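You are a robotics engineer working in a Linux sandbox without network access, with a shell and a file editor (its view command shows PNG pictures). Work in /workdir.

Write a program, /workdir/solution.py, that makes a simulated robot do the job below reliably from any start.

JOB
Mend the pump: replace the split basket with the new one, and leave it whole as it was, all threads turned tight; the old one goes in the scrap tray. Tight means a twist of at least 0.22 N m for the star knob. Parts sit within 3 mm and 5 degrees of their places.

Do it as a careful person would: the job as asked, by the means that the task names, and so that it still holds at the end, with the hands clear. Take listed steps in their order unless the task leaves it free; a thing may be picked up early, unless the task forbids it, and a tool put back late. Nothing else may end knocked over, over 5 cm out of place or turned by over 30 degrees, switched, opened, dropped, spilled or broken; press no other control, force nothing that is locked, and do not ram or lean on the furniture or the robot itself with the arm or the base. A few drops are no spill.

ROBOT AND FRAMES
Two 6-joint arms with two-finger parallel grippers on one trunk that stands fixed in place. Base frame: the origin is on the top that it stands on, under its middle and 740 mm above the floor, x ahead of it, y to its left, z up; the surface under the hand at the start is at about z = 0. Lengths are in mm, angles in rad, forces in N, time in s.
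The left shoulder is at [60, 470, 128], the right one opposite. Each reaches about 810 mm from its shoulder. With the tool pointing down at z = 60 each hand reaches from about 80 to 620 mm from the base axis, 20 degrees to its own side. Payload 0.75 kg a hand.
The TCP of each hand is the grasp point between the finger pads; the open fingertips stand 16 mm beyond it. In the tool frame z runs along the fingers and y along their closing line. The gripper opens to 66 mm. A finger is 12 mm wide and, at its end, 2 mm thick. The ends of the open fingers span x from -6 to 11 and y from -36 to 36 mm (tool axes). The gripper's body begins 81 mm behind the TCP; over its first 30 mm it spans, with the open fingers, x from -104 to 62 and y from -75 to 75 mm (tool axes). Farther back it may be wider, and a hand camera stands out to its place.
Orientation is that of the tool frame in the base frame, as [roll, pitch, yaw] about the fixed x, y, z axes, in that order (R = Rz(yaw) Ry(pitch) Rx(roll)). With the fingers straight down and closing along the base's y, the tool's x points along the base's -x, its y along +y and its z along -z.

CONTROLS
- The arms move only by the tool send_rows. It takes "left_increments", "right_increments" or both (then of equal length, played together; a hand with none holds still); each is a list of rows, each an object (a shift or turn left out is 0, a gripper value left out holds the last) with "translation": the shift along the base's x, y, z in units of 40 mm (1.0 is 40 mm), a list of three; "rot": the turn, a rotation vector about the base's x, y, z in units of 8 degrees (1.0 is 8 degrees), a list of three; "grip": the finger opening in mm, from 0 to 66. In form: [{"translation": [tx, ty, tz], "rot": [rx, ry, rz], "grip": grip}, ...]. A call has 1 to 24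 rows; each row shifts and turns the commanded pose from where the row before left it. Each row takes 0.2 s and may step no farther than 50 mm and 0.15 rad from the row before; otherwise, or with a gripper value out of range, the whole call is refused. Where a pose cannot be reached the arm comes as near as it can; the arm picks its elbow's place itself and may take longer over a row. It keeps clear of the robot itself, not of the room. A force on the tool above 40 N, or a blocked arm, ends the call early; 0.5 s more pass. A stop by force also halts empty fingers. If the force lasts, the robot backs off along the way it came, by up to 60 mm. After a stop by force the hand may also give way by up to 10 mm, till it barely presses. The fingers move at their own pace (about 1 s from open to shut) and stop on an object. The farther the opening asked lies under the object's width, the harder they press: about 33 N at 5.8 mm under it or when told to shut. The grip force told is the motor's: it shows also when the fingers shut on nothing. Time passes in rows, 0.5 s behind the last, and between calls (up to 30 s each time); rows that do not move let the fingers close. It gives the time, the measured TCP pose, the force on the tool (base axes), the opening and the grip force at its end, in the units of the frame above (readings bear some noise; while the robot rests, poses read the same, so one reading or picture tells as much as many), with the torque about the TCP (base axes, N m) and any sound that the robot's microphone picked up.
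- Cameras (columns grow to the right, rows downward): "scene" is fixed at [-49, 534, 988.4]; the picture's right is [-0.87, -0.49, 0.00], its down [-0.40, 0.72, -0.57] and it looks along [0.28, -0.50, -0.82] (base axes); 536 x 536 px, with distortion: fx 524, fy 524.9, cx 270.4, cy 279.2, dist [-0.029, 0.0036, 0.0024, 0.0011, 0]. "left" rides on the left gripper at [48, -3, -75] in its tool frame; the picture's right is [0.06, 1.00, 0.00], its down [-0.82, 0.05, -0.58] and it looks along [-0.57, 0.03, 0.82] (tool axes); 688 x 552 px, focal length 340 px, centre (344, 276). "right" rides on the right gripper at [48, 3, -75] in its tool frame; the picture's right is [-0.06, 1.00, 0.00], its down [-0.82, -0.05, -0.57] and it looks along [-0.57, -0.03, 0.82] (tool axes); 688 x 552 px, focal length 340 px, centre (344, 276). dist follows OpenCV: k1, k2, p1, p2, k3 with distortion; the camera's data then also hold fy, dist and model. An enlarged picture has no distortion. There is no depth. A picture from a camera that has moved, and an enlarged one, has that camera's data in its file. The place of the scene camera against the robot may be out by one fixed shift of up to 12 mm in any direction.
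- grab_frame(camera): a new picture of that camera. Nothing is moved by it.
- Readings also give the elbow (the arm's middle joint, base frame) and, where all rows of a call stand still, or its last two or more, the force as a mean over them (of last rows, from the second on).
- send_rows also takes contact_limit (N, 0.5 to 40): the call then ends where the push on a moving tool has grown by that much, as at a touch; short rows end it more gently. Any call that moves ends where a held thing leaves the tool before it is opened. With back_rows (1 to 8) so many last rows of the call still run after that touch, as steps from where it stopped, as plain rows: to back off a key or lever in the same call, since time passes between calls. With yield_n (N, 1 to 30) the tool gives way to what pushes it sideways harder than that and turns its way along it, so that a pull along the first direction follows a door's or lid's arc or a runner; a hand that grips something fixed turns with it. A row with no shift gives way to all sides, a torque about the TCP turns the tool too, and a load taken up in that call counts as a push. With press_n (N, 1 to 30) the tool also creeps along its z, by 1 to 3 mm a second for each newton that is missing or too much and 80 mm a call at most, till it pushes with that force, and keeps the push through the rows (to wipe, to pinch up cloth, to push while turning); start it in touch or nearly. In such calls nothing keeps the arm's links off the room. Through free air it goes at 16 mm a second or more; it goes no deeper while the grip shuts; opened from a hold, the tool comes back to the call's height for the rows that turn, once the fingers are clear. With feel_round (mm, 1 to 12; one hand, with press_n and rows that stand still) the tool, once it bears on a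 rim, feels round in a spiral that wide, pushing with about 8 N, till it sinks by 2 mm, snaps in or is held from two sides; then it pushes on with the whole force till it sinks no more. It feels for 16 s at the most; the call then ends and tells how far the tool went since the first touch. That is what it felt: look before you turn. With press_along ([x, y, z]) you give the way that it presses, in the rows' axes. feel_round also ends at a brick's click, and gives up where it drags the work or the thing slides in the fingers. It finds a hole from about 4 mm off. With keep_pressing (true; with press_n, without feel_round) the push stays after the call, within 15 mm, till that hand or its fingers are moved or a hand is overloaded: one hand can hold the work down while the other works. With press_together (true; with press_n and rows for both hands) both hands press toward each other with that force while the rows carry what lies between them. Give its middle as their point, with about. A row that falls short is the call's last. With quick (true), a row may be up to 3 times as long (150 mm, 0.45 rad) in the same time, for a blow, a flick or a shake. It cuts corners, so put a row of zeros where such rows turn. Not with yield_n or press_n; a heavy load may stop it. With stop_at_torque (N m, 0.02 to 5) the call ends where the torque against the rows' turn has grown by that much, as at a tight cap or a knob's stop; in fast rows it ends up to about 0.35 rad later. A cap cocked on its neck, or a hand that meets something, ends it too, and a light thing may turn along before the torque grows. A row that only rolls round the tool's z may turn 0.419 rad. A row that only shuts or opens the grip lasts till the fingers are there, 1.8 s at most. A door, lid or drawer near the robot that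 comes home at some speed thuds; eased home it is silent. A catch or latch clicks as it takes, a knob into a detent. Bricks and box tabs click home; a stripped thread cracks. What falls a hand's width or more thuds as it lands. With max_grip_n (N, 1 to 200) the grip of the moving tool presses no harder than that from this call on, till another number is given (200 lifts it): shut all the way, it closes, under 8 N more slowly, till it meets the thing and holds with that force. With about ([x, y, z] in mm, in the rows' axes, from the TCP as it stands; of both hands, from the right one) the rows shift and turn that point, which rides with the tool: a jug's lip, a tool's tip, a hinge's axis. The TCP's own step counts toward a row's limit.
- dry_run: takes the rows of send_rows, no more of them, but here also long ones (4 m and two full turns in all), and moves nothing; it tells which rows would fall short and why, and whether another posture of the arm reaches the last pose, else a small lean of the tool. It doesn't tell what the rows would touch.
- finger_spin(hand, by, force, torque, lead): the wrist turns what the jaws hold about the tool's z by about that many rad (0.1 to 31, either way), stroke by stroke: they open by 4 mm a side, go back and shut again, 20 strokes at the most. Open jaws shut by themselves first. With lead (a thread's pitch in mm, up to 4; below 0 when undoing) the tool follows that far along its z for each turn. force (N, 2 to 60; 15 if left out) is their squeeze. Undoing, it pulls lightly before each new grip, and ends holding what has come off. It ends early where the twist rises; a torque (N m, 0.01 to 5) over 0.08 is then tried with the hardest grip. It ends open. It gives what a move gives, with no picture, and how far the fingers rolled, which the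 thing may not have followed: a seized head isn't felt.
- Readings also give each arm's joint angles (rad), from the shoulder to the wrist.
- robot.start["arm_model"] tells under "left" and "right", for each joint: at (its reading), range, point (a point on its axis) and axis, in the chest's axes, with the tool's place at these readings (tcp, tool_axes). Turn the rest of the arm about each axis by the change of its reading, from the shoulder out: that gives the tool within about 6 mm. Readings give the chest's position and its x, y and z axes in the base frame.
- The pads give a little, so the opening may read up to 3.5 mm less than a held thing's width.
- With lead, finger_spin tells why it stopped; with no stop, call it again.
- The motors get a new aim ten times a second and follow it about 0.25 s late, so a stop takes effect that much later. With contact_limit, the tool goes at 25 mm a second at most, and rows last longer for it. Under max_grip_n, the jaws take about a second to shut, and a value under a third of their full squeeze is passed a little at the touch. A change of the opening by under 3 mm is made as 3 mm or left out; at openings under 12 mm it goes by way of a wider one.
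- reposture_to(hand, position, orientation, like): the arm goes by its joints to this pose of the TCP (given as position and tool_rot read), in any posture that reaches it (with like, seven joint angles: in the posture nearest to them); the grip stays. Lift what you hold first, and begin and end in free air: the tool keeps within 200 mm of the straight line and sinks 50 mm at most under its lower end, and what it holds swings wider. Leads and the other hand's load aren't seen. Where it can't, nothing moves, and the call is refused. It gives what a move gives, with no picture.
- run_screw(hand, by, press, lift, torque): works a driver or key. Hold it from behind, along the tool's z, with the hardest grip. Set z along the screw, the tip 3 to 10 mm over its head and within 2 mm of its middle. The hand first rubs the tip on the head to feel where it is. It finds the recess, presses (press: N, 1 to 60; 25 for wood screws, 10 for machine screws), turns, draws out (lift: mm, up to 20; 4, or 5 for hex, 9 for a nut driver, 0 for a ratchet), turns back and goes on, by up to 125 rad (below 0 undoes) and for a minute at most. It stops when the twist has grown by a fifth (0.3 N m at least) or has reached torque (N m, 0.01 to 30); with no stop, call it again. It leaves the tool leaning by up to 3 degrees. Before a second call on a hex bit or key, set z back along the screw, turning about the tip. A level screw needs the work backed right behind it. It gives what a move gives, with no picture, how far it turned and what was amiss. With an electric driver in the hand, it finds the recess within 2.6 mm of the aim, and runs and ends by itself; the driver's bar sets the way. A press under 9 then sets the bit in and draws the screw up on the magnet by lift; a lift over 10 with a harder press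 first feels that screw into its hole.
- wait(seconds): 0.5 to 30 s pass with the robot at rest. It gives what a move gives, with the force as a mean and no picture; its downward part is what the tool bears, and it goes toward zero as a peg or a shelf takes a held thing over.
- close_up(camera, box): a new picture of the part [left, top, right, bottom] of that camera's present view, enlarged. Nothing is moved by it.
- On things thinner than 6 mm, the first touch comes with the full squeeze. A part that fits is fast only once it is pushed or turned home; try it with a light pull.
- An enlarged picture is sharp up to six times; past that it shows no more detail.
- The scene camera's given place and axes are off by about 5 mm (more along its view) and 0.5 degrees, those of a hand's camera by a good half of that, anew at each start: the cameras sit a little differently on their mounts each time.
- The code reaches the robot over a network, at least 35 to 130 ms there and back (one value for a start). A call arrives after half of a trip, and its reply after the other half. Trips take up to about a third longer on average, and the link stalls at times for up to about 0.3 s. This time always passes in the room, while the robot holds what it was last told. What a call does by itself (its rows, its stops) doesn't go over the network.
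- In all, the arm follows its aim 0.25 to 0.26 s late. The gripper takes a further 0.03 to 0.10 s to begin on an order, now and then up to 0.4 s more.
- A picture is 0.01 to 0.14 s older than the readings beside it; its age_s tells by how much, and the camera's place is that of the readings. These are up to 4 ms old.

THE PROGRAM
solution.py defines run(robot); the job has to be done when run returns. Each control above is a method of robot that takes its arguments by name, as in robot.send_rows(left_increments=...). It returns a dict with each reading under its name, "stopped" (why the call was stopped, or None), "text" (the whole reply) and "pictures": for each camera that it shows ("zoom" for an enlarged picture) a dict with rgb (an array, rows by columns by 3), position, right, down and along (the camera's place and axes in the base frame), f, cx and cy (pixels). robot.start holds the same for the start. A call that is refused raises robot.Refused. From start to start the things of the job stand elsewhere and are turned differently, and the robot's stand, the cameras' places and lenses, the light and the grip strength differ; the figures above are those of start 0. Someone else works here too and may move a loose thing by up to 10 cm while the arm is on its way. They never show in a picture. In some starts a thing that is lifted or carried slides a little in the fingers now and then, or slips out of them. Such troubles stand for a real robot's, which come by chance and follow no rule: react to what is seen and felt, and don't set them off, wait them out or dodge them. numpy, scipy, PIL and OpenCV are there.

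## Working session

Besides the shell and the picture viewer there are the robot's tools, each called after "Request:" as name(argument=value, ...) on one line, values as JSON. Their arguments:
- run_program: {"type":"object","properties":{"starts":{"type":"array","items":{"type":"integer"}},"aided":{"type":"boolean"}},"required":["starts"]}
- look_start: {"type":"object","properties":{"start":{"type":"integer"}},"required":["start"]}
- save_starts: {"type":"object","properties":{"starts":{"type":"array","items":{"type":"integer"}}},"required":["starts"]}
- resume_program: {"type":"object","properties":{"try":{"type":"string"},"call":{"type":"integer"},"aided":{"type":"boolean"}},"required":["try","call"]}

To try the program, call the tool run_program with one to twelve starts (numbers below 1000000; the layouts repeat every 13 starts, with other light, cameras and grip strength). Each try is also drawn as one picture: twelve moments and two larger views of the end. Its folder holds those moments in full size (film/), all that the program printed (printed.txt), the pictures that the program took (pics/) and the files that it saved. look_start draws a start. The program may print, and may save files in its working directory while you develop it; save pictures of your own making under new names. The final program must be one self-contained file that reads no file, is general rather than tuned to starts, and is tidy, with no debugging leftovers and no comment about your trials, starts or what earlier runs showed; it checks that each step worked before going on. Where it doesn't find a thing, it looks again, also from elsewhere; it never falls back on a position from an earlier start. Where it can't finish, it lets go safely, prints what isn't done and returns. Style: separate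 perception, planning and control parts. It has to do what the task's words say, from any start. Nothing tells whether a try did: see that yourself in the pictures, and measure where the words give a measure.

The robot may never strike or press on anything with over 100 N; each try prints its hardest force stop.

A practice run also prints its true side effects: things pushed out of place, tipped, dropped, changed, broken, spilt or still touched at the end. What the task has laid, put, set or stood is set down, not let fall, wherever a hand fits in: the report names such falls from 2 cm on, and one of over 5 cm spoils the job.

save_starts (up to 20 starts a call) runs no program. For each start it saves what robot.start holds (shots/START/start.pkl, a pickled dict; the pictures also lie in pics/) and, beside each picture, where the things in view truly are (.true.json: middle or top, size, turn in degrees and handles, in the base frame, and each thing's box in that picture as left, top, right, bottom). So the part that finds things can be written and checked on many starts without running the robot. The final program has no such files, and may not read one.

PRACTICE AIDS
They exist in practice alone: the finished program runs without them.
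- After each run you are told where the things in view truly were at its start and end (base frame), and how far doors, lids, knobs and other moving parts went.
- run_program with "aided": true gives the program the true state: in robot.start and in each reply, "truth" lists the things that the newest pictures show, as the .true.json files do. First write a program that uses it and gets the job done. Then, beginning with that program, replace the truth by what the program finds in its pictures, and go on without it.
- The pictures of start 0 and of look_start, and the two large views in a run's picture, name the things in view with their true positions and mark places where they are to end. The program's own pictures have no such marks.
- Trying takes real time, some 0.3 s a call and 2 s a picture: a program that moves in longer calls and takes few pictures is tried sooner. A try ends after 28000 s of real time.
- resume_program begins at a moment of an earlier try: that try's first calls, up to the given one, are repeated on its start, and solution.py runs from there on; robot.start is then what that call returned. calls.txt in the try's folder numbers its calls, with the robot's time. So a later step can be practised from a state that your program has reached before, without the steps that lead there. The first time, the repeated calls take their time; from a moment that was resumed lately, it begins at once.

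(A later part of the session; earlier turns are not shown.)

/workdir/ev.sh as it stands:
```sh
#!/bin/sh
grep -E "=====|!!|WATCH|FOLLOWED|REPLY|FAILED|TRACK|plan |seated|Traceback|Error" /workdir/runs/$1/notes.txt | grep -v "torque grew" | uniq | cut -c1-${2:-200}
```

```bash
cd /workdir; cat src/m_hand.py
```

```text
# =============================================================================
# Control: what one hand does with its camera and its fingers
# =============================================================================

NUDGED, MOVED, GUESSED = (1.5, 0.5), (12.0, 5.0), (25.0, 6.0)   # how far a thing may be off: mm, degrees
FIRM, STRONG, MEDIUM, LIGHT, FAINT = 200, 20, 12, 8, 4          # grips, N
SNUG, TIGHT = 0.14, 0.42                                        # twists on a knob, N m


def fit_part(view, kind, frame, doubt, pivot, others=(), radius=15):
    """Fit a part whose pose is roughly known; a knob may be turned any way."""
    turns = (0, -20, 20) if kind is STAR_KNOB else (0,)
    return best_of([search_shape(view, kind.shape, frame @ upright(0, 0, 0, turn * DEG), doubt, pivot, others, radius)
                    for turn in turns])


class Hand:
    def __init__(self, arm, world, planner):
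        self.arm, self.side, self.world, self.planner = arm, arm.side, world, planner
        self.part = self.hold = None    # what is held, and its pose in the tool's frame

    # --- going ---

    def points(self):
        """Points on the hand and its load, in the tool's frame."""
        load = [] if self.part is None else [transform(self.hold, self.part.kind.shape.skin())]
        return np.vstack([hand_points(self.arm.opening)] + load)

    def way_to(self, goal):
        return self.planner.route(self.side, self.arm.tool, goal, self.points(), self.world.things() + ROBOT)

    def travel(self, goal):
        """Go to a pose, clear of everything."""
        route = self.way_to(goal)
        if not route:
            raise Mishap(f"the {self.side} hand has no clear way")
        self.arm.sweep(route)

    def rest(self, swing=0.0):
        goal = self.planner.rest_pose(self.side, swing)
        if length(difference(goal, self.arm.tool) * [1, 1, 1, 200, 200, 200]) > 45:
            self.travel(goal)

    def look_at(self, point, distance):
        for goal in self.planner.look_poses(self.side, point, distance):
            route = self.way_to(goal)
            if route:
                self.arm.sweep(route)
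                return self.view()
        raise Mishap(f"the {self.side} hand can't get a look")

    # --- seeing ---

    def view(self):
        """A new picture, from which the hold of a held part is corrected."""
        view = self.arm.view()
        if self.part is not None:
            self.see_hold(view)
        return view

    def see_hold(self, view):
        tool, kind = self.arm.tool, self.part.kind
        if self.arm.opening < kind.width - 6:
            raise Mishap(f"the {self.part.name} slipped out of the fingers")
        axes = np.kron(np.eye(2), level_axes(tool))
        doubt = axes @ spread(0.6 if kind is CLAMP_BAR else 2.5, 0.5, 3, 1, 4, 1) @ axes.T
        if kind is STAR_KNOB:
            doubt += spread(0, 0, 0, 2, 2, 12)
        fit = fit_part(view, kind, tool @ self.hold, doubt, transform(tool @ self.hold, UP * kind.handle), radius=30)
        if fit.is_good(0.5):
            self.hold = inverse(tool) @ fit.frame
        return fit.is_good(0.5)

    def in_the_way(self, part=None):
        """What may hide a loose part, or else the pump, as (shape, frame) pairs."""
        things = self.world.loose() if part is None else self.world.things(part)
        held = [] if self.part is None else [(self.part.kind.shape, self.arm.tool @ self.hold)]
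        return [(things, np.eye(4))] + held

    def see_pump(self, view, drifts=(NUDGED,), guess=None, but=None):
        """Correct the pump's place; tells whether the picture shows it."""
        for drift in drifts:
            frame = self.arm.locate(view, self.world.pump_shape(but), self.world.pump if guess is None else guess,
                                    drift, self.in_the_way())
            if frame is not None:
                self.world.pump = frame
                return True
        return False

    def see_loose(self, view, part, drift=MOVED, guess=None):
        """Correct the place of a part on the table; tells whether the picture shows it."""
        frame = self.arm.locate(view, part.kind.shape, part.frame if guess is None else guess, drift, self.in_the_way(part))
        if frame is not None:
            part.frame = frame
        return frame is not None

    def see_mount(self, view, part, doubt):
        """Correct where a part sits on the pump; tells whether the picture shows it."""
        frame = self.world.frame_of(part)
        others = [(self.world.pump_shape(part), self.world.pump)]
        fit = fit_part(view, part.kind, frame, doubt, transform(frame, UP * part.kind.handle), others)
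        if fit.is_good(0.55):
            part.mount = inverse(self.world.pump) @ fit.frame
        return fit.is_good(0.55)

    def see_closely(self, part):
        """Correct the place of a part that is under the hand."""
        view = self.view()
        if part.mount is None:
            seen = self.see_loose(view, part, (4.0, 2.0))
        else:
            self.see_pump(view)
            seen = self.see_mount(view, part, spread(1.5, 1.5, 1, 0.3, 0.3, 12 if part.kind is STAR_KNOB else 1))
        if not seen:
            raise Mishap(f"the {part.name} is not where it was")

    # --- taking ---

    def reach(self, part, hold):
        """Put the open fingers round a part; gives the tool's axes there."""
        arm, world, kind = self.arm, self.world, part.kind
        grasp = world.frame_of(part) @ inverse(hold)
        arm.grip(opening_for(kind))
        self.travel(backed(grasp))
        self.see_closely(part)
        frame = world.frame_of(part)
        grasp = frame @ inverse(hold) if kind.flat else grasp_of(kind, frame, grasp[:3, :3])
        arm.settle(backed(grasp), 3.0, tries=2)
        for _ in range(2):
            arm.glide(grasp, 8)
            if arm.tool[2, 3] < grasp[2, 3] + 6:
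                break
        else:
            raise Mishap(f"the fingers met something at the {part.name}")
        arm.settle(grasp, 1.0, pad_of(kind), tries=4)
        return grasp[:3, :3]

    def clasp(self, part, force):
        """Shut the fingers on a part; gives the hold."""
        hold = inverse(self.arm.tool) @ self.world.frame_of(part)
        if abs(self.arm.grip(0, force) - part.kind.width) > 4.5:
            raise Mishap(f"the fingers missed the {part.name}")
        return shifted(hold, (0, -transform(hold, UP * part.kind.handle)[1], 0))

    def adopt(self, part, hold):
        self.part, self.hold, self.arm.load = part, hold, part.kind.weight
        part.frame, part.mount, part.tight = None, None, False

    def lift(self, height, guarded):
        """Draw the held part straight up; where guarded, bit by bit, letting go if it is caught."""
        arm, name = self.arm, self.part.name
        start = arm.tool
        for rise in (7, 16, 28) if guarded else ():
            arm.glide(shifted(start, UP * rise), 5, free=False)
            if arm.tool[2, 3] < start[2, 3] + rise - 9:
                arm.glide(start, 5, free=False)
                self.let_go()
                raise Mishap(f"the {name} is caught")
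        arm.glide(shifted(start, UP * height), 10)

    def take(self, part, hold):
        on_pump = part.mount is not None
        axes = self.reach(part, hold)
        if on_pump and part.kind is STAR_KNOB:
            Knobwork(self, part, axes).unscrew()
        else:
            self.adopt(part, self.clasp(part, FIRM))
        self.lift(lift_for(part, on_pump), on_pump and part.kind is not STAR_KNOB)
        self.view()

    def come_clear(self, part):
        """Get away from the work on a part after a mishap, with the part if it is still held."""
        arm = self.arm
        if self.part is not None and arm.grip(0, FIRM) < part.kind.width - 6:
            self.let_go()
        if self.part is None:
            arm.grip(opening_for(part.kind))
            if arm.tool[2, 3] < 300:
                self.withdraw()
            return
        frame = arm.tool @ self.hold
        on_pump = length((frame - self.world.pump @ part.seat)[:2, 3]) < 40
        rise = (part.seat[2, 3] if on_pump else 0.0) + lift_for(part, on_pump) - frame[2, 3]
        if rise > 5:
            self.lift(rise, on_pump and rise > 28)
        self.view()

    # --- putting ---

    def over(self, frame, height):
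        """The tool pose that holds the part so high over frame."""
        return shifted(frame, UP * height) @ inverse(self.hold)

    def height_over(self, frame):
        return (self.arm.tool @ self.hold)[2, 3] - frame[2, 3]

    def lower(self, frame, beyond):
        """Lower the held part toward frame, and up to beyond mm past it, till it bears; gives its height over frame."""
        height = aim = self.height_over(frame)
        while aim > -beyond and height - aim < 4 + np.clip(height - 1, 0, 3):
            aim = min(aim, height + 2) - 3
            self.arm.glide(self.over(frame, aim), 4, free=False)
            height = self.height_over(frame)
        return height

    def let_go(self):
        """Open the fingers; gives where the part was."""
        frame, part = self.arm.tool @ self.hold, self.part
        self.arm.relax()
        self.arm.grip(opening_for(part.kind))
        self.part, self.hold, self.arm.load, part.trail = None, None, 0.0, frame[:3, 3]
        return frame

    def withdraw(self):
        self.arm.glide(backed(self.arm.tool))

    def hover(self, frame, on_pump):
        """Carry the held part to over its place."""
        self.travel(self.over(frame, lift_for(self.part, on_pump) + (0 if on_pump else frame[2, 3])))

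    def set_down(self, frame):
        """Stand the held part on the table or in the tray."""
        part = self.part
        self.view()
        self.arm.glide(self.over(frame, 12))
        if self.lower(frame, 22) > 10:
            raise Mishap(f"something is in the way of the {part.name}")
        part.frame = levelled(self.let_go(), frame[2, 3])
        self.withdraw()
        self.see_closely(part)

    def fit_on(self, frame):
        """Put the held part on the pump."""
        arm, world, part, kind = self.arm, self.world, self.part, self.part.kind
        mount = shifted(inverse(world.pump) @ frame, UP * THREAD * (kind is STAR_KNOB))
        self.see_pump(self.view(), (NUDGED, MOVED))
        for offset in ((0, 0), (1, 0), (-1, 0), (0, 0), (2, 0), (-2, 0), (0, 1), (0, -1), (1, 1), (-1, -1), (1, -1), (-1, 1)):
            arm.settle(self.over(world.pump @ mount, self.height_over(world.pump @ mount)), 3.0, tries=1)
            arm.glide(self.over(world.pump @ mount, kind.entry + 5), 8)
            self.see_pump(self.view())
            frame = shifted(world.pump @ mount, level_axes(arm.tool)[:, :2] @ offset * 1.4 * kind.play)
            arm.settle(self.over(frame, kind.entry + 3), 0.7 * kind.play, self.hold[:3, 3])
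            if self.lower(frame, 8) < min(4.0, 0.6 * kind.entry):
                part.mount = mount
                if kind is not STAR_KNOB:
                    self.let_go()
                    return self.withdraw()
                if Knobwork(self, part, arm.tool[:3, :3]).takes_thread():
                    return self.screw_home(part, True)
        raise Mishap(f"the {part.name} does not go into its place")

    def screw_home(self, knob, on_thread):
        """Screw down a knob that is on its stud; if it turns out not to be on the thread, it is left in the hand."""
        holds = self.planner.holds(self.side, knob, self.world.frame_of(knob), True)
        if not holds:
            raise Mishap("the star knob is out of reach")
        work = Knobwork(self, knob, self.reach(knob, holds[0][1]))
        if on_thread or not work.comes_off():
            work.screw()
            self.withdraw()


class Knobwork:
    """A hand at a knob on its stud.  Its turn counts clockwise from above, from the tool axes of the grasp."""

    def __init__(self, hand, knob, axes):
        self.hand, self.arm, self.world, self.knob, self.axes = hand, hand.arm, hand.world, knob, axes
        self.swing = hand.planner.swing(hand.side, self.world.frame_of(knob), axes)
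        self.unseen = 0.0   # how far the knob has been turned since the last look at it

    @property
    def turn(self):
        return wrap(bearing(self.axes[:, 1]) - bearing(self.arm.tool[:3, 1]))

    def grasp(self, turn):
        return grasp_of(STAR_KNOB, self.world.frame_of(self.knob), turn_z(-turn) @ self.axes)

    def spin(self, turn, pace=0.41, press=0.0, **options):
        """Bring the hand round the knob's axis to a turn; tells whether a torque limit ended that."""
        if hangs_straight(self.axes):
            return self.arm.roll(turn - self.turn, pace, **options)
        return self.arm.orbit(self.world.frame_of(self.knob)[:3, 3], turn - self.turn, pace, press, **options)

    def look(self):
        """Correct the pump's place by the knob's, and the knob's height where the count of its turns is clearly wrong."""
        knob, before = self.knob, self.knob.mount
        if not self.hand.see_mount(self.hand.view(), knob, spread(1.5, 1.5, 2, 0.1, 0.1, 12)):
            raise Mishap("the star knob is not where it was")
        shift = self.world.pump[:3, :3] @ (knob.mount - before)[:3, 3]
        self.world.pump = shifted(self.world.pump, shift * (1, 1, 0))
        knob.mount = upright(*before[:2, 3], before[2, 3] + shift[2] * (abs(shift[2]) > 2.5), yaw_of(knob.mount))
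        self.unseen = 0.0

    def regrip(self, turn):
        """Let go and bring the open fingers round to a turn."""
        self.spin(turn, grip=opening_for(STAR_KNOB))
        if self.unseen > 1.5 * TURN:
            self.look()
        self.arm.settle(self.grasp(turn), 1.3, tries=3)

    def stroke(self, turn, force, limit, pace=0.41, press=0.0):
        """Grip the knob and go to a turn, or till the twist has grown by limit; gives the angle and whether it has."""
        knob, before = self.knob, self.turn
        stiff = self.spin(turn, pace, press, grip=0, max_grip_n=force, stop_at_torque=limit)
        if abs(self.arm.opening - STAR_KNOB.width) > 4.5:
            raise Mishap("the fingers missed the star knob")
        angle = self.turn - before
        height = np.clip(knob.mount[2, 3] - angle * PITCH / TURN, KNOB_Z, KNOB_Z + THREAD)
        knob.mount = levelled(knob.mount @ upright(0, 0, 0, -angle), height)
        self.unseen += abs(angle)
        return abs(angle), stiff

    def comes_off(self):
        """Draw the knob up with a grip too faint to lift the pump; tells whether it is still in the fingers then."""
        hand, arm, knob = self.hand, self.arm, self.knob
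        start, hold = arm.tool, hand.clasp(knob, FAINT)
        with suppress(Mishap):
            arm.glide(shifted(start, UP * 27), 5, free=False)
        if arm.tool[2, 3] > start[2, 3] + 21 and arm.opening > STAR_KNOB.width - 3:
            hand.adopt(knob, hold)
            arm.grip(0, FIRM)
            return True
        arm.grip(opening_for(STAR_KNOB))
        self.unseen = math.inf
        return False

    def takes_thread(self):
        """Start the held knob, which is pressed on its stud, on the thread; where it doesn't take, it is held over it."""
        self.hand.part = None
        self.stroke(0.6, FIRM, TIGHT, 0.2, 2.0)
        self.arm.relax()
        return not self.comes_off()

    def unscrew(self):
        """Turn the knob off its stud; ends holding it."""
        left = (KNOB_Z + THREAD - self.knob.mount[2, 3]) / PITCH * TURN + 0.8
        if left < 1.5 * TURN and self.comes_off():
            return
        turned = 0.0
        while turned < 2.5 * THREAD / PITCH * TURN:
            last = left <= 2 * self.swing
            self.regrip(min(left, self.swing) if last else self.swing)
            angle, stiff = self.stroke(0.0 if last else -self.swing, *((STRONG, 2.0) if turned < 2 else (LIGHT, TIGHT)))
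            turned, left = turned + max(angle, 0.5), left - angle
            if left < 0.3 or stiff:
                if self.comes_off():
                    return
                left = max(left, 1.3)
        raise Mishap("the star knob does not come off")

    def screw(self):
        """Turn the knob down its thread and tighten it."""
        turned = 0.0
        while turned < 1.6 * THREAD / PITCH * TURN:
            self.regrip(-self.swing)
            left = (self.knob.mount[2, 3] - KNOB_Z) / PITCH * TURN
            angle, stiff = self.stroke(self.swing, MEDIUM, SNUG, 0.41 if left > 2 * self.swing + 0.5 else 0.11)
            turned += max(angle, 0.5)
            if (stiff or self.arm.twist > SNUG) and self.tighten():
                self.knob.tight = True
                return
        raise Mishap("the star knob does not go tight")

    def tighten(self):
        """Turn the knob slowly, grip by grip, till it stands the twist that is due; gives up if it still runs freely."""
        arm = self.arm
        self.unseen = math.inf
        for _ in range(6):
            self.regrip(0.0)
            arm.grip(0, FIRM)
            twists = [0.0]
            while len(twists) <= 10 and twists[-1] < TIGHT:
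                arm.roll(0.03)
                twists.append(arm.twist)
            if len(twists) <= 7:
                arm.grip(opening_for(STAR_KNOB))
                return True
            if max(twists[-3:]) < SNUG:
                break
        return False
```

```bash
cd /workdir; cat src/n_scout.py src/z_main.py
```

```text
# =============================================================================
# Control: finding things
# =============================================================================


class Scout:
    """Finds things: any camera may guess where one is, a hand's camera makes sure."""

    MIDDLE = np.array([200.0, 0.0, 0.0])

    def __init__(self, robot, world, hands):
        self.robot, self.world, self.hands = robot, world, hands
        self.shift = np.zeros(3)    # of the scene camera from its given place
        self.hand = None            # the one at work

    def engage(self, side):
        """A hand, once the other one is out of its way."""
        for other in self.hands.values():
            if other.side != side:
                other.rest()
        self.hand = self.hands[side]
        return self.hand

    def nearest(self, point):
        return min(self.hands, key=lambda side: length(point - self.hands[side].arm.chain.shoulder))

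    def overview(self):
        """A new picture from the scene camera, with the arms masked out."""
        view = View(self.robot.grab_frame(camera="scene")["pictures"]["scene"])
        view.frame = shifted(view.frame, self.shift)
        for hand in self.hands.values():
            _, joints, tool = hand.arm.chain.links(hand.arm.q)
            view.block(joints[1:3], 45)
            view.block(joints[2:4], 45)
            view.block(transform(tool, hand.points()))
        return view

    def views(self, near):
        """Pictures to search in, each with the middle and half the side of the area that it is good for."""
        if near is not None:
            with suppress(Mishap):
                yield self.engage(self.nearest(near)).look_at(near * (1, 1, 0), 400), near * (1, 1, 0), 160
        for hand in self.hands.values():
            hand.rest()
        yield self.overview(), self.MIDDLE, 520
        for swing in (40, 0, 75):
            for side in self.hands:
                hand = self.engage(side)
                hand.rest(swing * DEG)
                view = hand.view()
                yield view, (view.eye + 350 * view.frame[:3, 2]) * (1, 1, 0), 300
            yield self.overview(), self.MIDDLE, 520

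    def guesses(self, shape, period, near, taken=()):
        """Frames at which a shape seems to stand, away from the taken ones, as long as there are views."""
        for view, centre, half in self.views(near):
            for fit in candidates(view, shape, period, centre, half, taken)[:2]:
                if fit.is_good(0.35, 16):
                    yield levelled(fit.frame, 0.0)

    def find_pump(self, side=None):
        """Make sure of the pump's place, with the given hand if the pump is still there."""
        world = self.world
        if side is not None:
            hand = self.engage(side)
            if hand.see_pump(hand.look_at(transform(world.pump, UP * 200), 260), (NUDGED, MOVED)):
                return
        for guess in self.guesses(world.pump_shape(), TURN, None if side is None else world.pump[:3, 3]):
            hand = self.engage(self.nearest(guess[:3, 3]))
            with suppress(Mishap):
                if hand.see_pump(hand.look_at(transform(guess, UP * 200), 290), (GUESSED,), guess):
                    return
        raise Failure("the pump is nowhere to be seen")

    def find(self, part, side=None):
        """Make sure of the place of a part on the table."""
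        def shows(side, guess, drift):
            hand, top = self.engage(side), part.kind.shape.edges[:, 2].max()
            with suppress(Mishap):
                return hand.see_loose(hand.look_at(transform(guess, UP * top), 280), part, drift, guess)

        if part.frame is not None:
            part.trail = part.frame[:3, 3]
            if shows(side or self.nearest(part.trail), part.frame, MOVED):
                return
        for guess in self.guesses(part.kind.shape, part.kind.period, part.trail, self.world.twins(part)):
            if shows(self.nearest(guess[:3, 3]), guess, GUESSED):
                return
        raise Failure(f"the {part.name} is nowhere to be seen")

    def sees_on_pump(self, part, mount):
        """Look for a part near a place on the pump; tells whether it is there."""
        world, hand = self.world, self.hand
        part.mount = None
        view = hand.look_at(transform(world.pump @ mount, UP * part.kind.handle), 200)
        hand.see_pump(view, (NUDGED, MOVED))
        part.mount = mount
        if not hand.see_mount(view, part, spread(3, 3, 4, 3, 3, 4)):
            part.mount = None
        return part.mount is not None

    def track(self, part):
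        """Find out where a part is after a mishap."""
        world, mount = self.world, part.seat if part.mount is None else part.mount
        seat = (world.pump @ mount)[:3, 3]
        if part.frame is None and (part.mount is not None or length((part.trail - seat)[:2]) < 80):
            part.mount, part.trail = None, seat
            self.find_pump(self.hand.side)
            if self.sees_on_pump(part, mount):
                return
        self.find(part)

    def review(self):
        """Follow, from the scene camera, things that have been moved; tells whether there were any."""
        world, view = self.world, self.overview()
        before = [world.pump] + [part.frame for part in world.parts]
        world.pump = followed(view, world.pump_shape(), TURN, world.pump, (), [(world.loose(), np.eye(4))])
        for part in world.parts:
            if part.frame is not None:
                part.frame = followed(view, part.kind.shape, part.kind.period, part.frame, world.twins(part),
                                      [(world.things(part), np.eye(4))])
        return any(then is not now for then, now in zip(before, [world.pump] + [part.frame for part in world.parts]))

    @staticmethod
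    def calibrate(hand):
        for swing in (20, 0, 50):
            hand.rest(swing * DEG)
            if hand.arm.calibrate():
                return
        raise Failure(f"the {hand.side} camera does not show its fingers")

    def survey(self):
        """Find the pump, the new basket and the tray."""
        world = self.world
        for side in self.hands:
            self.calibrate(self.engage(side))
        self.find_pump()
        self.find_pump(max(self.hands, key=lambda side: side != self.nearest(world.pump[:3, 3])))
        for hand in self.hands.values():
            hand.rest()
        view = self.overview()
        fit = search_shape(view, world.pump_shape(), world.pump, spread(20, 20, 0.1, 0.01, 0.01, 0.01), radius=24)
        if fit.is_good(0.4):
            self.shift = (world.pump - fit.frame)[:3, 3]
        self.find(world.new)
        self.find(world.tray)

    def map_table(self, swings):
        """Add what the cameras show of the bare table, with each arm swung in by these angles (degrees)."""
        world = self.world
        for side in self.hands:
            hand = self.engage(side)
            for swing in swings:
                hand.rest(swing * DEG)
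                for view in (self.overview(), hand.view()):
                    world.table.observe(view, world.things(), world.things() + ROBOT)


# =============================================================================
# Control: the job
# =============================================================================


class Job:
    def __init__(self, robot):
        self.world = world = World()
        arms = [Arm(robot, side) for side in ("left", "right")]
        self.planner = Planner(world, {arm.side: arm.chain for arm in arms})
        self.hands = {arm.side: Hand(arm, world, self.planner) for arm in arms}
        self.scout = Scout(robot, world, self.hands)
        self.steps = ([(part, ANYWHERE) for part in world.knobs + [world.bar, world.lid]] + [(world.old, TRAY_PLACE)]
                      + [(part, SEAT) for part in [world.new, world.lid, world.bar] + world.knobs])

    def run(self):
        self.prepare()
        while self.steps:
            self.bring(*self.steps[0])
            self.steps.pop(0)

    def prepare(self):
        self.scout.survey()
        for swings in ((45, 0), (90, 20)):
            self.scout.map_table(swings)
            if self.planner.keep_berths([self.world.lid, self.world.bar] + self.world.knobs):
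                return
        raise Failure("there is no room on the table for the parts")

    def bring(self, part, goal):
        """Carry a part, and put right what goes wrong, till it is seen at its goal."""
        trouble = None
        for _ in range(10):
            try:
                if trouble is not None:
                    self.empty_hand(part)
                    self.scout.track(part)
                    trouble = None
                else:
                    self.carry(part, goal)
                if self.has_arrived(part, goal):
                    return
            except Mishap as mishap:
                trouble = mishap
        raise Failure(str(trouble or f"the {part.name} does not come to rest at its place"))

    def plan(self, part, goal):
        way = self.planner.carry(part, goal)
        if way is None:
            raise Failure(f"no hand can bring the {part.name} to the {goal}")
        return way

    def carry(self, part, goal):
        """Take a part to its goal, or a stage toward it."""
        scout = self.scout
        scout.review()
        side = self.plan(part, goal).side
        if goal == TRAY_PLACE:
            scout.find(self.world.tray)
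        if goal == SEAT or part.mount is not None:
            scout.find_pump(side)
        if part.mount is None:
            scout.find(part, side)
        way = self.plan(part, goal)
        hand = scout.engage(way.side)
        if goal == SEAT and part.kind is STAR_KNOB and part.mount is not None and not part.tight:
            hand.screw_home(part, False)
        else:
            hand.take(part, way.hold)
        if hand.part is not None:
            self.put(hand, goal if way.relay is None else ANYWHERE, way.relay)

    def put(self, hand, goal, place=None):
        """Bring the held part to a place at its goal, planning anew where things have been moved meanwhile."""
        for _ in range(3):
            if place is None:
                places = self.planner.places(hand.side, hand.part, hand.hold, goal)
                if not places:
                    raise Mishap(f"the {hand.part.name} sits badly in the fingers")
                place = places[0][1]
            hand.hover(place, goal == SEAT)
            if not self.scout.review():
                break
            place = None
        else:
            raise Mishap("things don't stay where they are")
        if goal == SEAT:
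            hand.fit_on(place)
        else:
            hand.set_down(place)

    def empty_hand(self, part):
        hand = self.scout.hand
        hand.come_clear(part)
        if hand.part is not None:
            self.put(hand, ANYWHERE)

    def has_arrived(self, part, goal):
        if goal == SEAT:
            return part.mount is not None and (part.tight or part.kind is not STAR_KNOB) and self.is_seated(part)
        return part.frame is not None and (goal == ANYWHERE or self.is_in_tray(part))

    def is_in_tray(self, part):
        tray = self.world.tray
        if length((part.frame - tray.frame)[:2, 3]) < 70:
            self.scout.find(tray, self.scout.hand.side)
        return np.abs(transform(inverse(tray.frame), part.frame[:3, 3])[:2]).max() < 40

    def is_seated(self, part):
        """Look at how a part sits on the pump."""
        if not self.scout.sees_on_pump(part, part.mount):
            raise Mishap(f"the {part.name} is not on the pump")
        miss = difference(part.mount, part.seat)
        turn = wrap(yaw_of(part.mount) - yaw_of(part.seat), part.kind.period) if part.kind.flat else 0.0
        if length(miss[:2]) > 4.5 or abs(miss[2]) > 2.8 or max(lean_of(part.mount), abs(turn)) > 4 * DEG:
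            return False
        part.mount, part.berth = levelled(part.mount, part.seat[2, 3]), None
        return True

    def leave(self):
        """Set down what is still held and take the hands away."""
        for _ in range(3 if self.steps and self.scout.hand is not None else 0):
            with suppress(Mishap):
                self.empty_hand(self.steps[0][0])
                break
        for hand in self.hands.values():
            with suppress(Mishap):
                hand.rest()


def run(robot):
    job = Job(robot)
    try:
        job.run()
    except (Failure, Mishap) as trouble:
        print(f"Stopped: {trouble}.")
        print("Not done: " + "; ".join(f"{part.name} to the {goal}" for part, goal in job.steps) + ".")
    job.leave()
```

```bash
cd /workdir; cat dev/x.py; cat dev/go.py dev/r1.py; cat mk.sh; cat dev/fv.py; cat dev/env.py; ls dev
```

```text
# ---------------- dev harness ----------------
import pickle,time,os,traceback,functools,glob
np.set_printoptions(precision=1,suppress=True,linewidth=220)
G=globals()
class Rec:
    """logs calls; keeps notes in a file instead of stdout"""
    def __init__(s,robot):
        s.r=robot;s.start=robot.start;s.Refused=robot.Refused;s.log=[];s.truth=robot.start.get('truth');s.n=0;s.pics=0;s.t=robot.start.get('t',0);s.known={}
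    def __getattr__(s,name):
        f=getattr(s.r,name)
        def g(**k):
            s.n+=1
            try: r=f(**k)
            except s.Refused as e:
                note('REFUSED',name,e);raise
            s.t=r.get('t',s.t)
            if r.get('pictures'): s.pics+=1
            if 'truth' in r:s.truth=r['truth']
            if 'truth' in r: watch(s,r)
            s.log.append((s.n,name,k,{a:(b if a!='pictures' else {c:{x:y for x,y in p.items() if x!='rgb'} for c,p in b.items()}) for a,b in r.items()}))
            extra=[l for l in r['text'].split('\n') if l and not l.startswith(('left_','right_','t:','chest','taken','left joints allow','right joints allow'))]
            if extra and name!='grab_frame' and name!='close_up': note('   REPLY',name,extra)
            return r
        return g
    def save(s): pickle.dump(s.log,open('log.pkl','wb'))
def watch(s,r):
    T=r['truth'];T=T['things'] if isinstance(T,dict) else T;job=JOB[0]
    held=[h.part.name for h in job.hands.values() if h.part is not None] if job else []
    for t in T:
        if 'centre' not in t or t['name'] in held:continue
        old=s.known.setdefault(t['name'],[]);c=np.array(t['centre'])
        near=min(old,key=lambda o:length(o-c),default=None)
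        if near is None or length(near-c)>6:
            if near is not None: note('WATCH',t['name'],near,'->',c,t['yaw'],t.get('tilt'))
            old.append(c)
NOTE=open('notes.txt','w');REC=[None];JOB=[None];DEPTH=[0]
def note(*a): print(f'{REC[0].n if REC[0] else 0:4d}',' '*DEPTH[0],*a,file=NOTE,flush=True)
def tthings(name):
    T=REC[0].truth or []
    if isinstance(T,dict): T=T['things']
    return [t for t in T if t['name']==name]
def tinfo(name): return [(t.get('centre',t.get('top')),t['yaw'],t.get('tilt')) for t in tthings(name)]
def d6(d): return np.r_[d[:3],np.degrees(d[3:])]
def brief(f): return None if f is None else np.r_[f[:3,3],math.degrees(yaw_of(f)),math.degrees(lean_of(f))]
def show(a,tag,goal=None):
    note(tag,'p',a.tool[:3,3],'' if goal is None else d6(difference(a.tool,goal)),'F',a.reading('force'),'tw %.2f'%a.twist,'w',a.opening,a.reading('finger_force'))
class Pk(pickle.Pickler):
    def persistent_id(s,o):
        if o is REC[0]: return '@robot'
        if isinstance(o,(type,Kind,Shape)):
            for k,v in G.items():
                if v is o and (not isinstance(o,type) or o.__module__==Job.__module__): return k
class Up(pickle.Unpickler):
    def persistent_load(s,k): return REC[0] if k=='@robot' else G[k]
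def dump(obj,path):
    with open(path,'wb') as f: Pk(f).dump(obj)
def checkpoint(tag):
    os.makedirs('ck',exist_ok=True);dump((REC[0].n,JOB[0]),f'ck/{REC[0].n:04d}_{tag}.pkl')
def trace(cls,name,after=None,before=None):
    f=getattr(cls,name)
    @functools.wraps(f)
    def g(s,*a,**k):
        if before: before(s,*a,**k)
        DEPTH[0]+=1
        try: r=f(s,*a,**k)
        except (Mishap,Failure) as e:
            if not getattr(e,'told',0): e.told=1;note('!!',type(e).__name__,name,e)
            raise
        finally: DEPTH[0]-=1
        if after: after(s,r,*a,**k)
        return r
    setattr(cls,name,g)
FITS=[]
def keepfit(tag,view,shape,frame,fit,others):
    FITS.append((REC[0].n,REC[0].pics,tag,view.frame.copy(),np.packbits(view.blocked),shape,frame,fit.frame,fit.support,fit.count,list(others)))
_fit_part=fit_part
def fit_part(view,kind,frame,doubt,pivot,others=(),radius=15):
    f=_fit_part(view,kind,frame,doubt,pivot,others,radius);keepfit('part',view,kind.shape,frame,f,others)
    note('fit part %.2f/%d'%(f.support,f.count),d6(difference(f.frame,frame)),'pic',REC[0].pics);return f
def _m(s,r,view,shape,frame,drift,others=()):
    keepfit('match',view,shape,frame,r[0],others);note('match',s.side,drift,'%.2f/%d'%(r[0].support,r[0].count),d6(difference(r[0].frame,frame)),'pic',REC[0].pics)
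trace(Arm,'match',_m)
trace(Arm,'locate',lambda s,r,*a,**k:note('-> ',brief(r),'err',d6(s.error.at(s.q,s.load))))
trace(Arm,'calibrate',lambda s,r,*a:note('calibrate',s.side,r,s.mount[:3,3]))
trace(Arm,'settle',lambda s,r,goal,*a,**k:show(s,'settled',goal))
trace(Arm,'sweep',lambda s,r,goals,*a,**k:show(s,f'swept {s.side} {len(goals)}',goals[-1]))
trace(Arm,'send')
DRIVES=[]
_drive=Arm.drive
def drive(s,postures,free=True,**o):
    s.sync();q0=s.q;a0=s.chain.angles(s.aim);st=s.friction.state.copy();aims=[];send=s.send
    def spy(steps,*a,**k):
        p=s.aim
        for x in steps: p=nudge(x,p[:3,3])@p;aims.append(s.chain.angles(p))
        return send(steps,*a,**k)
    s.send=spy
    try: return _drive(s,postures,free,**o)
    finally:
        del s.send;DRIVES.append(dict(n=REC[0].n,side=s.side,q0=q0,a0=a0,due=postures[-1],aims=np.array(aims),q=s.q,free=free,load=s.load,state=st,burden=s.chain.burden(s.q)))
Arm.drive=drive
def _believed(s,r,part,*a,**k):
    f=s.world.frame_of(part)
    note(part.name,'believed',None if f is None else brief(f@pose(UP*part.kind.shape.edges[:,2].max()/2)),'true',tinfo(part.name))
trace(Hand,'see_closely',_believed)
trace(Knobwork,'look',lambda s,r:(_believed(s,r,s.knob),note('pump true',tinfo('pool pump'))))
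trace(Hand,'see_hold',lambda s,r,view:note('held',s.part.name,brief(s.arm.tool@s.hold@pose(UP*s.part.kind.shape.edges[:,2].max()/2)),'true',tinfo(s.part.name),'hold',s.hold[:3,3]))
trace(Knobwork,'stroke',lambda s,r,turn,*a:(show(s.arm,'stroke %.2f -> %.2f %s z%.1f'%(turn,r[0],r[1],s.knob.mount[2,3]),s.grasp(s.turn))))
trace(Hand,'clasp',lambda s,r,*a:show(s.arm,'clasp'))
trace(Hand,'lift',lambda s,r,*a:show(s.arm,'lifted'))
trace(Hand,'lower',lambda s,r,frame,beyond:show(s.arm,'lowered %.1f'%r,s.over(frame,0)))
trace(Knobwork,'comes_off',lambda s,r,*a:show(s.arm,'comes_off %s'%r))
for _n in('screw','tighten','unscrew'): trace(Knobwork,_n,before=(lambda n:lambda s,*a,**k:note('#',n,'swing %.2f'%s.swing))(_n))
for _n in('take','set_down','fit_on','reach','travel'): trace(Hand,_n,before=(lambda n:lambda s,*a,**k:n=='travel' or note('#',n,s.side))(_n))
trace(Scout,'find',_believed,lambda s,part,*a:note('# find',part.name))
trace(Scout,'find_pump',lambda s,r,*a:note('pump',brief(s.world.pump),'true',tinfo('strainer lid'),tinfo('pool pump')),lambda s,*a:note('# find pump'))
trace(Job,'plan',lambda s,r,part,goal:note('plan',r.side,'tilt %.0f cost %.0f'%(math.degrees(math.acos(min(1,-r.hold[2,2]))),r.cost),brief(r.relay)))
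trace(Job,'is_seated',lambda s,r,part:(note('seated',r,brief(part.mount)),_believed(s,r,part)))
trace(Job,'is_in_tray',lambda s,r,part:note('in tray',r))
trace(Job,'empty_hand',before=lambda s,part:(note('# EMPTY HAND'),checkpoint('mishap')))
trace(Scout,'track',_believed,lambda s,part:note('# TRACK',part.name))
trace(Scout,'sees_on_pump',lambda s,r,part,m:note('on pump',r))
_followed=followed
def followed(view,shape,period,frame,taken,others):
    r=_followed(view,shape,period,frame,taken,others)
    if r is not frame: note('FOLLOWED',len(shape.edges),brief(frame),'->',brief(r),'pic',REC[0].pics)
    return r
_roll=Arm.roll
def roll(s,angle,*a,**k):
    r=_roll(s,angle,*a,**k)
    if abs(angle-.03)<1e-9: note('tw %.2f'%s.twist)
    return r
Arm.roll=roll
_run=run
def _b(s,part,goal):
    checkpoint(part.name.replace(' ','_')+'_'+goal);note('=====',part.name,goal,'t',REC[0].t,'real %.0f'%(time.time()-T0))
trace(Job,'bring',before=_b)
trace(Job,'carry')
T0=time.time()
def fresh(R):
    JOB[0]=Job(R);return JOB[0]
def resume(R,path):
    with open(glob.glob(path)[0],'rb') as f: R.n,JOB[0]=Up(f).load()
    JOB[0].prepare=lambda:None;del JOB[0].prepare;Job.prepare=lambda s:None
    return JOB[0]
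def whole(job):
    try: job.run()
    except (Failure,Mishap) as e: note('FAILED',repr(e));print('FAILED',e);checkpoint('failed')
    job.leave()
def run(robot):
    R=REC[0]=Rec(robot)
    try: main(R)
    except Exception as e:
        note(traceback.format_exc()[-1500:] if not isinstance(e,(Mishap,Failure)) else repr(e));print('EXC',repr(e))
    finally:
        print('real %.0f'%(time.time()-T0),'steps left',len(JOB[0].steps) if JOB[0] else None)
        note('END t',R.t,'real %.0f'%(time.time()-T0));R.save();dump(FITS,'fits.pkl');dump(DRIVES,'drives.pkl');checkpoint('end')
def main(R): whole(fresh(R))
def main(R):
    job=resume(R,'/workdir/runs/021_start21/ck/0514*');job.steps=job.steps[:1];whole(job)
#!/bin/sh
cd /workdir; cat src/*.py dev/x.py "$@" > solution.py
exec(open('/workdir/dev/env.py').read())
import sys
G=globals()
class Up(pickle.Unpickler):
    def persistent_load(s,k): return None if k=='@robot' else G[k]
def rundir(r): return sorted(glob.glob(f'/workdir/runs/*{r}*'))[-1] if not str(r).startswith('/') else r
def fits(r): return Up(open(rundir(r)+'/fits.pkl','rb')).load()
def ckpt(r,pat): return Up(open(sorted(glob.glob(rundir(r)+'/ck/*'+pat+'*'))[-1],'rb')).load()
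def pics(r): return [p for p in sorted(glob.glob(rundir(r)+'/pics/*.png')) if not os.path.basename(p).startswith('000')]
def fview(r,f):
    v=View(load(pics(r)[f[1]-1]),f[3]);v.blocked=np.unpackbits(f[4])[:v.blocked.size].reshape(v.blocked.shape);return v
def fdraw(r,f,scale=1,which=7,gain=1.3):
    v=fview(r,f);im=draw(v,[(f[5],f[which],f[10])],scale,gain);cv2.putText(im,f'{f[0]} p{f[1]} {f[2]} {f[8]:.2f}/{f[9]}',(5,20),0,.7,(255,255,0),2);return im
if __name__=='__main__':
    r=sys.argv[1];F=fits(r);want=[int(a) for a in sys.argv[2:]]
    sheet([fdraw(r,f) for f in F if f[1] in want],cols=3,scale=1 if len(want)<3 else .75)
import glob
for _f in sorted(glob.glob('/workdir/src/*.py'))+['/workdir/dev/dbg.py','/workdir/dev/bundle.py']:
    exec(compile(open(_f).read(),_f,'exec'))
bundle.py
dbg.py
ed.py
env.py
fv.py
go.py
kin.py
ld.py
old
plansim.py
pm.py
r1.py
raw.py
sysid.py
t1.py
t2.py
tmap.py
umap.py
x.py
xlib.py
```

```bash
cd /workdir; ls runs/025_start29 runs/025_start29/ck runs/025_start34/ck; for s in 26 27 28 30 31 32 33 35 36 38; do echo "== $s"; ./ev.sh 025_start$s 150 | grep -E "!!|FOLLOWED|REPLY|FAILED|TRACK|Traceback|Error"; tail -n 3 runs/025_start$s/notes.txt | cut -c1-150; done
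```

```text
runs/025_start29:
calls.txt
ck
drives.pkl
film
film.png
fits.pkl
log.pkl
notes.txt
pics
printed.txt
solution.py

runs/025_start29/ck:
0036_star_knob_table.pkl
0079_mishap.pkl
0081_mishap.pkl
0083_mishap.pkl
0085_mishap.pkl
0087_mishap.pkl
0089_mishap.pkl
0091_mishap.pkl
0093_mishap.pkl
0095_mishap.pkl
0097_failed.pkl
0097_mishap.pkl
0099_mishap.pkl
0101_mishap.pkl
0105_end.pkl

runs/025_start34/ck:
0034_star_knob_table.pkl
0132_star_knob_table.pkl
0174_mishap.pkl
0176_mishap.pkl
0178_mishap.pkl
0180_mishap.pkl
0182_mishap.pkl
0184_mishap.pkl
0186_mishap.pkl
0188_mishap.pkl
0190_mishap.pkl
0192_failed.pkl
0192_mishap.pkl
0194_mishap.pkl
0196_mishap.pkl
0200_end.pkl
== 26
 462          REPLY send_rows ['stopped in row 9 (right hand): the held thing left the tool; the commanded pose is now the measured one']
 462       !! Mishap send stopped in row 9 (right hand): the held thing left the tool; the commanded pose is now the measured one
 614          REPLY send_rows ['stopped in row 8 (left hand): the held thing left the tool; the commanded pose is now the measured one']
 614       !! Mishap send stopped in row 8 (left hand): the held thing left the tool; the commanded pose is now the measured one
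 724   star knob believed [188.1  10.6 236.4 -24.8   0. ] true [([178.0, 10.0, 237.0], -84.0, 0), ([341.0, -30.0, 237.0], -87.0, 0)]
 725   swept left 1 p [298.6 470.2 349.9] [-1.3  0.3  4.9  0.  -0.4  0.3] F [-2.3, 0.1, -2.0] tw 0.01 w 55.4 0.1
 725  END t 1743.7 real 1864
== 27
 144           REPLY send_rows ['stopped in row 10 (left hand): the held thing left the tool; the commanded pose is now the measured one']
 144        !! Mishap send stopped in row 10 (left hand): the held thing left the tool; the commanded pose is now the measured one
 419          REPLY send_rows ['stopped in row 9 (left hand): the held thing left the tool; the commanded pose is now the measured one']
 419       !! Mishap send stopped in row 9 (left hand): the held thing left the tool; the commanded pose is now the measured one
 505          REPLY send_rows ['stopped in row 9 (left hand): the held thing left the tool; the commanded pose is now the measured one']
 505       !! Mishap send stopped in row 9 (left hand): the held thing left the tool; the commanded pose is now the measured one
 573   star knob believed [ 93.3 103.2 236.4 -47.    0. ] true [([99.0, 103.0, 237.0], -48.0, 0), ([267.0, 96.0, 237.0], -15.0, 0)]
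 574   swept left 1 p [299.3 471.3 346.7] [-0.6  1.2  1.7  0.2 -0.3  0.2] F [0.2, -0.3, 0.3] tw 0.00 w 55.2 0.0
 574  END t 1039.4 real 1034
== 28
 502          REPLY send_rows ['stopped in row 10 (right hand): the held thing left the tool; the commanded pose is now the measured one']
 502       !! Mishap send stopped in row 10 (right hand): the held thing left the tool; the commanded pose is now the measured one
 610          REPLY send_rows ['stopped in row 11 (right hand): the held thing left the tool; the commanded pose is now the measured one']
 610       !! Mishap send stopped in row 11 (right hand): the held thing left the tool; the commanded pose is now the measured one
 703   star knob believed [ 341.   -13.5  236.4 -102.6    0. ] true [([342.0, -14.0, 237.0], -104.0, 0), ([435.0, -154.0, 237.0], -133.0, 0)]
 704   swept right 1 p [ 297.9 -468.7  346.8] [-2.2  1.2  1.8  0.3 -1.   0.2] F [-0.5, -0.1, 0.1] tw -0.01 w 56.0 0.1
 704  END t 1824.8 real 1915
== 30
 318       !! Mishap see_closely the strainer lid is not where it was
 320   # TRACK strainer lid
 413          REPLY send_rows ['stopped in row 10 (right hand): the held thing left the tool; the commanded pose is now the measured one']
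 413       !! Mishap send stopped in row 10 (right hand): the held thing left the tool; the commanded pose is now the measured one
 538          REPLY send_rows ['stopped in row 10 (right hand): the held thing left the tool; the commanded pose is now the measured one']
 538       !! Mishap send stopped in row 10 (right hand): the held thing left the tool; the commanded pose is now the measured one
 604   star knob believed [148.  -63.  236.4 -42.    0. ] true [([143.0, -57.0, 237.0], -101.0, 0), ([309.0, -35.0, 237.0], -36.0, 0)]
 605   swept right 1 p [ 298.  -469.2  347.6] [-2.   1.   2.6 -0.1 -0.5 -0.1] F [-1.1, 0.6, -0.7] tw -0.01 w 55.4 0.0
 605  END t 1341.3 real 1430
== 31
 424       !! Mishap see_closely the star knob is not where it was
 426   # TRACK star knob
 461          REPLY send_rows ['stopped in row 11 (right hand): the held thing left the tool; the commanded pose is now the measured one']
 461       !! Mishap send stopped in row 11 (right hand): the held thing left the tool; the commanded pose is now the measured one
 617          REPLY send_rows ['stopped in row 9 (right hand): the held thing left the tool; the commanded pose is now the measured one']
 617       !! Mishap send stopped in row 9 (right hand): the held thing left the tool; the commanded pose is now the measured one
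 687   star knob believed [ 95.  -41.8 236.4 -45.    0. ] true [([94.0, -38.0, 237.0], -47.0, 0), ([260.0, -17.0, 237.0], -158.0, 0)]
 688   swept right 1 p [ 299.3 -470.8  344.1] [-0.7 -0.8 -0.9 -0.1 -0.1 -0.3] F [-0.5, -0.3, -0.5] tw -0.02 w 55.1 0.0
 688  END t 1469.1 real 1566
== 32
 309       !! Mishap see_closely the new basket is not where it was
 311   # TRACK new basket
 453          REPLY send_rows ['stopped in row 9 (right hand): the held thing left the tool; the commanded pose is now the measured one']
 453       !! Mishap send stopped in row 9 (right hand): the held thing left the tool; the commanded pose is now the measured one
 577          REPLY send_rows ['stopped in row 9 (right hand): the held thing left the tool; the commanded pose is now the measured one']
 577       !! Mishap send stopped in row 9 (right hand): the held thing left the tool; the commanded pose is now the measured one
 648   star knob believed [183.4 -37.8 236.4  27.9   0. ] true [([180.0, -40.0, 237.0], -30.0, 0), ([347.0, -23.0, 237.0], 3.0, 0)]
 649   swept right 1 p [ 300.5 -471.4  346.8] [ 0.4 -1.3  1.8 -0.1 -0.3 -0.1] F [1.2, -1.3, 2.6] tw -0.02 w 55.7 0.0
 649  END t 1476.2 real 1589
== 33
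 179           REPLY send_rows ['stopped in row 10 (right hand): the held thing left the tool; the commanded pose is now the measured one']
 179        !! Mishap send stopped in row 10 (right hand): the held thing left the tool; the commanded pose is now the measured one
 427          REPLY send_rows ['stopped in row 9 (right hand): the held thing left the tool; the commanded pose is now the measured one']
 427       !! Mishap send stopped in row 9 (right hand): the held thing left the tool; the commanded pose is now the measured one
 546          REPLY send_rows ['stopped in row 10 (right hand): the held thing left the tool; the commanded pose is now the measured one']
 546       !! Mishap send stopped in row 10 (right hand): the held thing left the tool; the commanded pose is now the measured one
 617   star knob believed [ 166.3 -134.2  236.4 -103.     0. ] true [([168.0, -133.0, 237.0], -161.0, 0), ([273.0, -2.0, 237.0], 2.0, 0)]
 618   swept right 1 p [ 299.4 -469.5  346.6] [-0.7  0.4  1.6 -0.2 -0.3  0.1] F [-0.5, -1.1, 0.1] tw -0.00 w 55.0 0.1
 618  END t 1420.9 real 1525
== 35
 367          REPLY send_rows ['stopped in row 9 (left hand): the held thing left the tool; the commanded pose is now the measured one']
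 367       !! Mishap send stopped in row 9 (left hand): the held thing left the tool; the commanded pose is now the measured one
 452          REPLY send_rows ['stopped in row 9 (left hand): the held thing left the tool; the commanded pose is now the measured one']
 452       !! Mishap send stopped in row 9 (left hand): the held thing left the tool; the commanded pose is now the measured one
 522   star knob believed [ 99.5  82.2 236.4 -29.9   0. ] true [([100.0, 85.0, 237.0], -88.0, 0), ([268.0, 88.0, 237.0], -66.0, 0)]
 523   swept left 1 p [299.7 470.2 345.3] [-0.5  0.2  0.3 -0.  -0.1 -0.1] F [-0.1, 0.3, -0.3] tw -0.01 w 55.4 0.1
 523  END t 972.2 real 997
== 36
 384          REPLY send_rows ['stopped in row 9 (right hand): the held thing left the tool; the commanded pose is now the measured one']
 384       !! Mishap send stopped in row 9 (right hand): the held thing left the tool; the commanded pose is now the measured one
 514          REPLY send_rows ['stopped in row 9 (right hand): the held thing left the tool; the commanded pose is now the measured one']
 514       !! Mishap send stopped in row 9 (right hand): the held thing left the tool; the commanded pose is now the measured one
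 583   star knob believed [ 125.9 -120.   236.4   58.7    0. ] true [([127.0, -124.0, 237.0], -1.0, 0), ([276.0, -46.0, 237.0], -83.0, 0)]
 584   swept right 1 p [ 299.1 -471.8  346.1] [-1.1 -1.8  1.1  0.1 -0.5 -0.1] F [0.6, 0.0, 1.2] tw -0.02 w 55.8 0.1
 584  END t 1199.2 real 1254
== 38
 394          REPLY send_rows ['stopped in row 9 (left hand): the held thing left the tool; the commanded pose is now the measured one']
 394       !! Mishap send stopped in row 9 (left hand): the held thing left the tool; the commanded pose is now the measured one
 480          REPLY send_rows ['stopped in row 9 (left hand): the held thing left the tool; the commanded pose is now the measured one']
 480       !! Mishap send stopped in row 9 (left hand): the held thing left the tool; the commanded pose is now the measured one
 547   star knob believed [ 88.  123.2 236.4 -33.2   0. ] true [([86.0, 123.0, 237.0], -92.0, 0), ([253.0, 143.0, 237.0], -71.0, 0)]
 548   swept left 1 p [298.7 468.7 347.5] [-1.3 -1.3  2.5  0.1 -0.4 -0.2] F [0.2, 0.3, 0.3] tw -0.03 w 55.2 0.1
 548  END t 989.9 real 1019
```

```bash
cd /workdir; cat dev/umap.py; cat dev/ed.py; cat dev/dbg.py; sed -n '/^  7[0-9]/p;/^  8[0-3]/p' runs/025_start29/notes.txt | cut -c1-220
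```

```text
exec(open('/workdir/dev/fv.py').read().split("if __name__")[0])
def umap(r,pat='_end'):
    n,job=ckpt(r,pat);W=job.world;T=W.table;g=T.grid
    im=np.zeros(g.shape[:2]+(3,),np.uint8);im[T.bare]=(120,120,120)
    known=(W.things()+ROBOT).gap(g+UP*10)<10;im[known]=(0,0,200)
    unk=(~T.bare&~known).astype(np.uint8)
    d=cv2.distanceTransform(unk,cv2.DIST_L2,5)*4
    core=d>70;dd=cv2.distanceTransform((~core).astype(np.uint8),cv2.DIST_L2,5)*4
    im[(dd<95)&(unk>0)]=(120,40,40)
    L=pickle.load(open(rundir(r)+'/log.pkl','rb'))
    for _,_,_,rep in L:
        tr=rep.get('truth');tr=tr['things'] if isinstance(tr,dict) else tr or []
        t=[t for t in tr if t['name']=='leaflet']
        if t:
            P=transform(upright(*t[0]['centre'][:2],0,t[0]['yaw']*DEG),[(-210,-96,0),(210,-96,0),(210,96,0),(-210,96,0)])
            cv2.polylines(im,[((P[:,:2]-g[0,0,:2])/4).astype(np.int32)],True,(255,255,0));break
    return cv2.resize(im[::-1],None,fx=1.5,fy=1.5,interpolation=cv2.INTER_NEAREST)
if __name__=='__main__': sheet([umap(r,'0_star' if 0 else 'star_knob_table') for r in sys.argv[1:]],cols=3,scale=1)
def sub(path,a,b):
    path='/workdir/'+path;s=open(path).read(); assert s.count(a)==1,(path,a,s.count(a)); open(path,'w').write(s.replace(a,b))
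def cut(path,a,b,new):
    path='/workdir/'+path;s=open(path).read(); assert s.count(a)==1,(path,a,s.count(a));i=s.index(a);j=s.index(b,i+1) if b else len(s);open(path,'w').write(s[:i]+new+s[j:])
import json,pickle,glob,os,cv2,numpy as np
np.set_printoptions(precision=2,suppress=True,linewidth=200)
def load(path):
    path=path.replace('.png','')
    d=json.load(open(path+'.json'));d['rgb']=cv2.imread(path+'.png')[:,:,::-1].copy();return d
COL=[(255,255,0),(0,255,0),(0,255,255),(255,0,255),(0,128,255)]
def draw(view,items,scale=1,gain=1.0):
    im=cv2.resize(np.clip(view.rgb*gain,0,255).astype(np.uint8),None,fx=scale,fy=scale,interpolation=cv2.INTER_CUBIC)
    for it in items:
        shape,frame=it[:2];others=it[2] if len(it)>2 else ()
        e=visible_edges(view,shape,frame,others)
        if not len(e):continue
        px,n=edge_pixels(view,e,frame)
        for p,c in zip(px,e[:,9]):
            q=(p+.5)*scale-.5
            cv2.circle(im,(int(round(q[0]*16)),int(round(q[1]*16))),12,COL[int(c)],-1,cv2.LINE_AA,4)
    return im
def sheet(ims,path='/tmp/a.png',cols=3,scale=1.0):
    if scale!=1: ims=[cv2.resize(i,None,fx=scale,fy=scale,interpolation=cv2.INTER_AREA) for i in ims]
    h=max(i.shape[0] for i in ims);w=max(i.shape[1] for i in ims);cols=min(cols,len(ims))
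    W=np.zeros((h*((len(ims)+cols-1)//cols),w*cols,3),np.uint8)
    for j,i in enumerate(ims): W[(j//cols)*h:(j//cols)*h+i.shape[0],(j%cols)*w:(j%cols)*w+i.shape[1]]=i
    cv2.imwrite(path,W[:,:,::-1])
def truth(s,name=None):
    T=json.load(open(f'/workdir/shots/{s}/pics/000_scene.true.json'));T=T if isinstance(T,list) else T['things']
    if name is None: return T
    k=[t for t in T if t['name']==name][0];return upright(*k.get('centre',k.get('top'))[:2],0,k['yaw']*DEG)
if os.path.exists('/tmp/a.png'): os.remove('/tmp/a.png')
  70      settled p [288.7 -44.7 253.3] [ 0.3  0.5 -1.9  0.  -0.3 -0.2] F [2.3, 5.7, 3.1] tw 0.01 w 55.3 0.0
  71      stroke -2.60 -> 5.18 False z230.2 p [288.  -45.  253.6] [-0.4  0.3 -2.6 -1.1 -1.9  0. ] F [1.1, 1.5, 0.8] tw -0.02 w 38.3 9.0
  73      settled p [288.6 -45.5 257.3] [ 0.3 -0.3  1.1  0.1 -0.2 -0.1] F [-0.2, -1.9, -1.5] tw 0.02 w 55.4 0.0
  74      stroke 0.00 -> 2.49 False z230.5 p [288.1 -45.  257.8] [-0.1  0.5  1.3 -3.3  0.6 -0. ] F [2.9, 4.9, 5.8] tw -0.03 w 39.2 6.2
  75       clasp p [288.1 -45.  257.8]  F [1.0, 2.5, 2.0] tw 0.00 w 39.2 6.0
  76        WATCH star knob [292. -49. 244.] -> [292. -50. 274.] -28.0 0
  77      comes_off True p [288.4 -45.6 286.8]  F [2.6, 2.2, 2.3] tw -0.04 w 38.5 31.3
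  78     lifted p [289.2 -44.6 271.1]  F [-0.8, -2.0, -2.7] tw -0.05 w 38.5 31.1
  79      fit part 0.94/64 [ 0.1 -0.  -0.1 -0.4 -0.   0.6] pic 25
  79     held star knob [288.9 -45.4 257.1 -27.7   3.5] true [([126.0, -27.0, 237.0], -98.0, 0), ([293.0, -50.0, 259.0], -28.0, 3)] hold [-0.4  0.3 27.4]
  79     !! Mishap travel the right hand has no clear way
  79   # EMPTY HAND
  81     fit part 0.94/64 [-0.1  0.1 -0.   0.3  0.4  0.2] pic 26
  81    held star knob [288.9 -46.7 259.7 -27.5   3.2] true [([126.0, -27.0, 237.0], -98.0, 0), ([293.0, -51.0, 261.0], -28.0, 3)] hold [-0.4  0.4 27.5]
  81     !! Mishap travel the right hand has no clear way
  81   # EMPTY HAND
  83     fit part 0.95/64 [-0.   0.  -0.   0.1  0.   0. ] pic 27
  83    held star knob [288.9 -46.5 260.6 -27.5   3. ] true [([126.0, -27.0, 237.0], -98.0, 0), ([293.0, -51.0, 262.0], -28.0, 3)] hold [-0.4  0.4 27.5]
  83     !! Mishap travel the right hand has no clear way
  83   # EMPTY HAND
```

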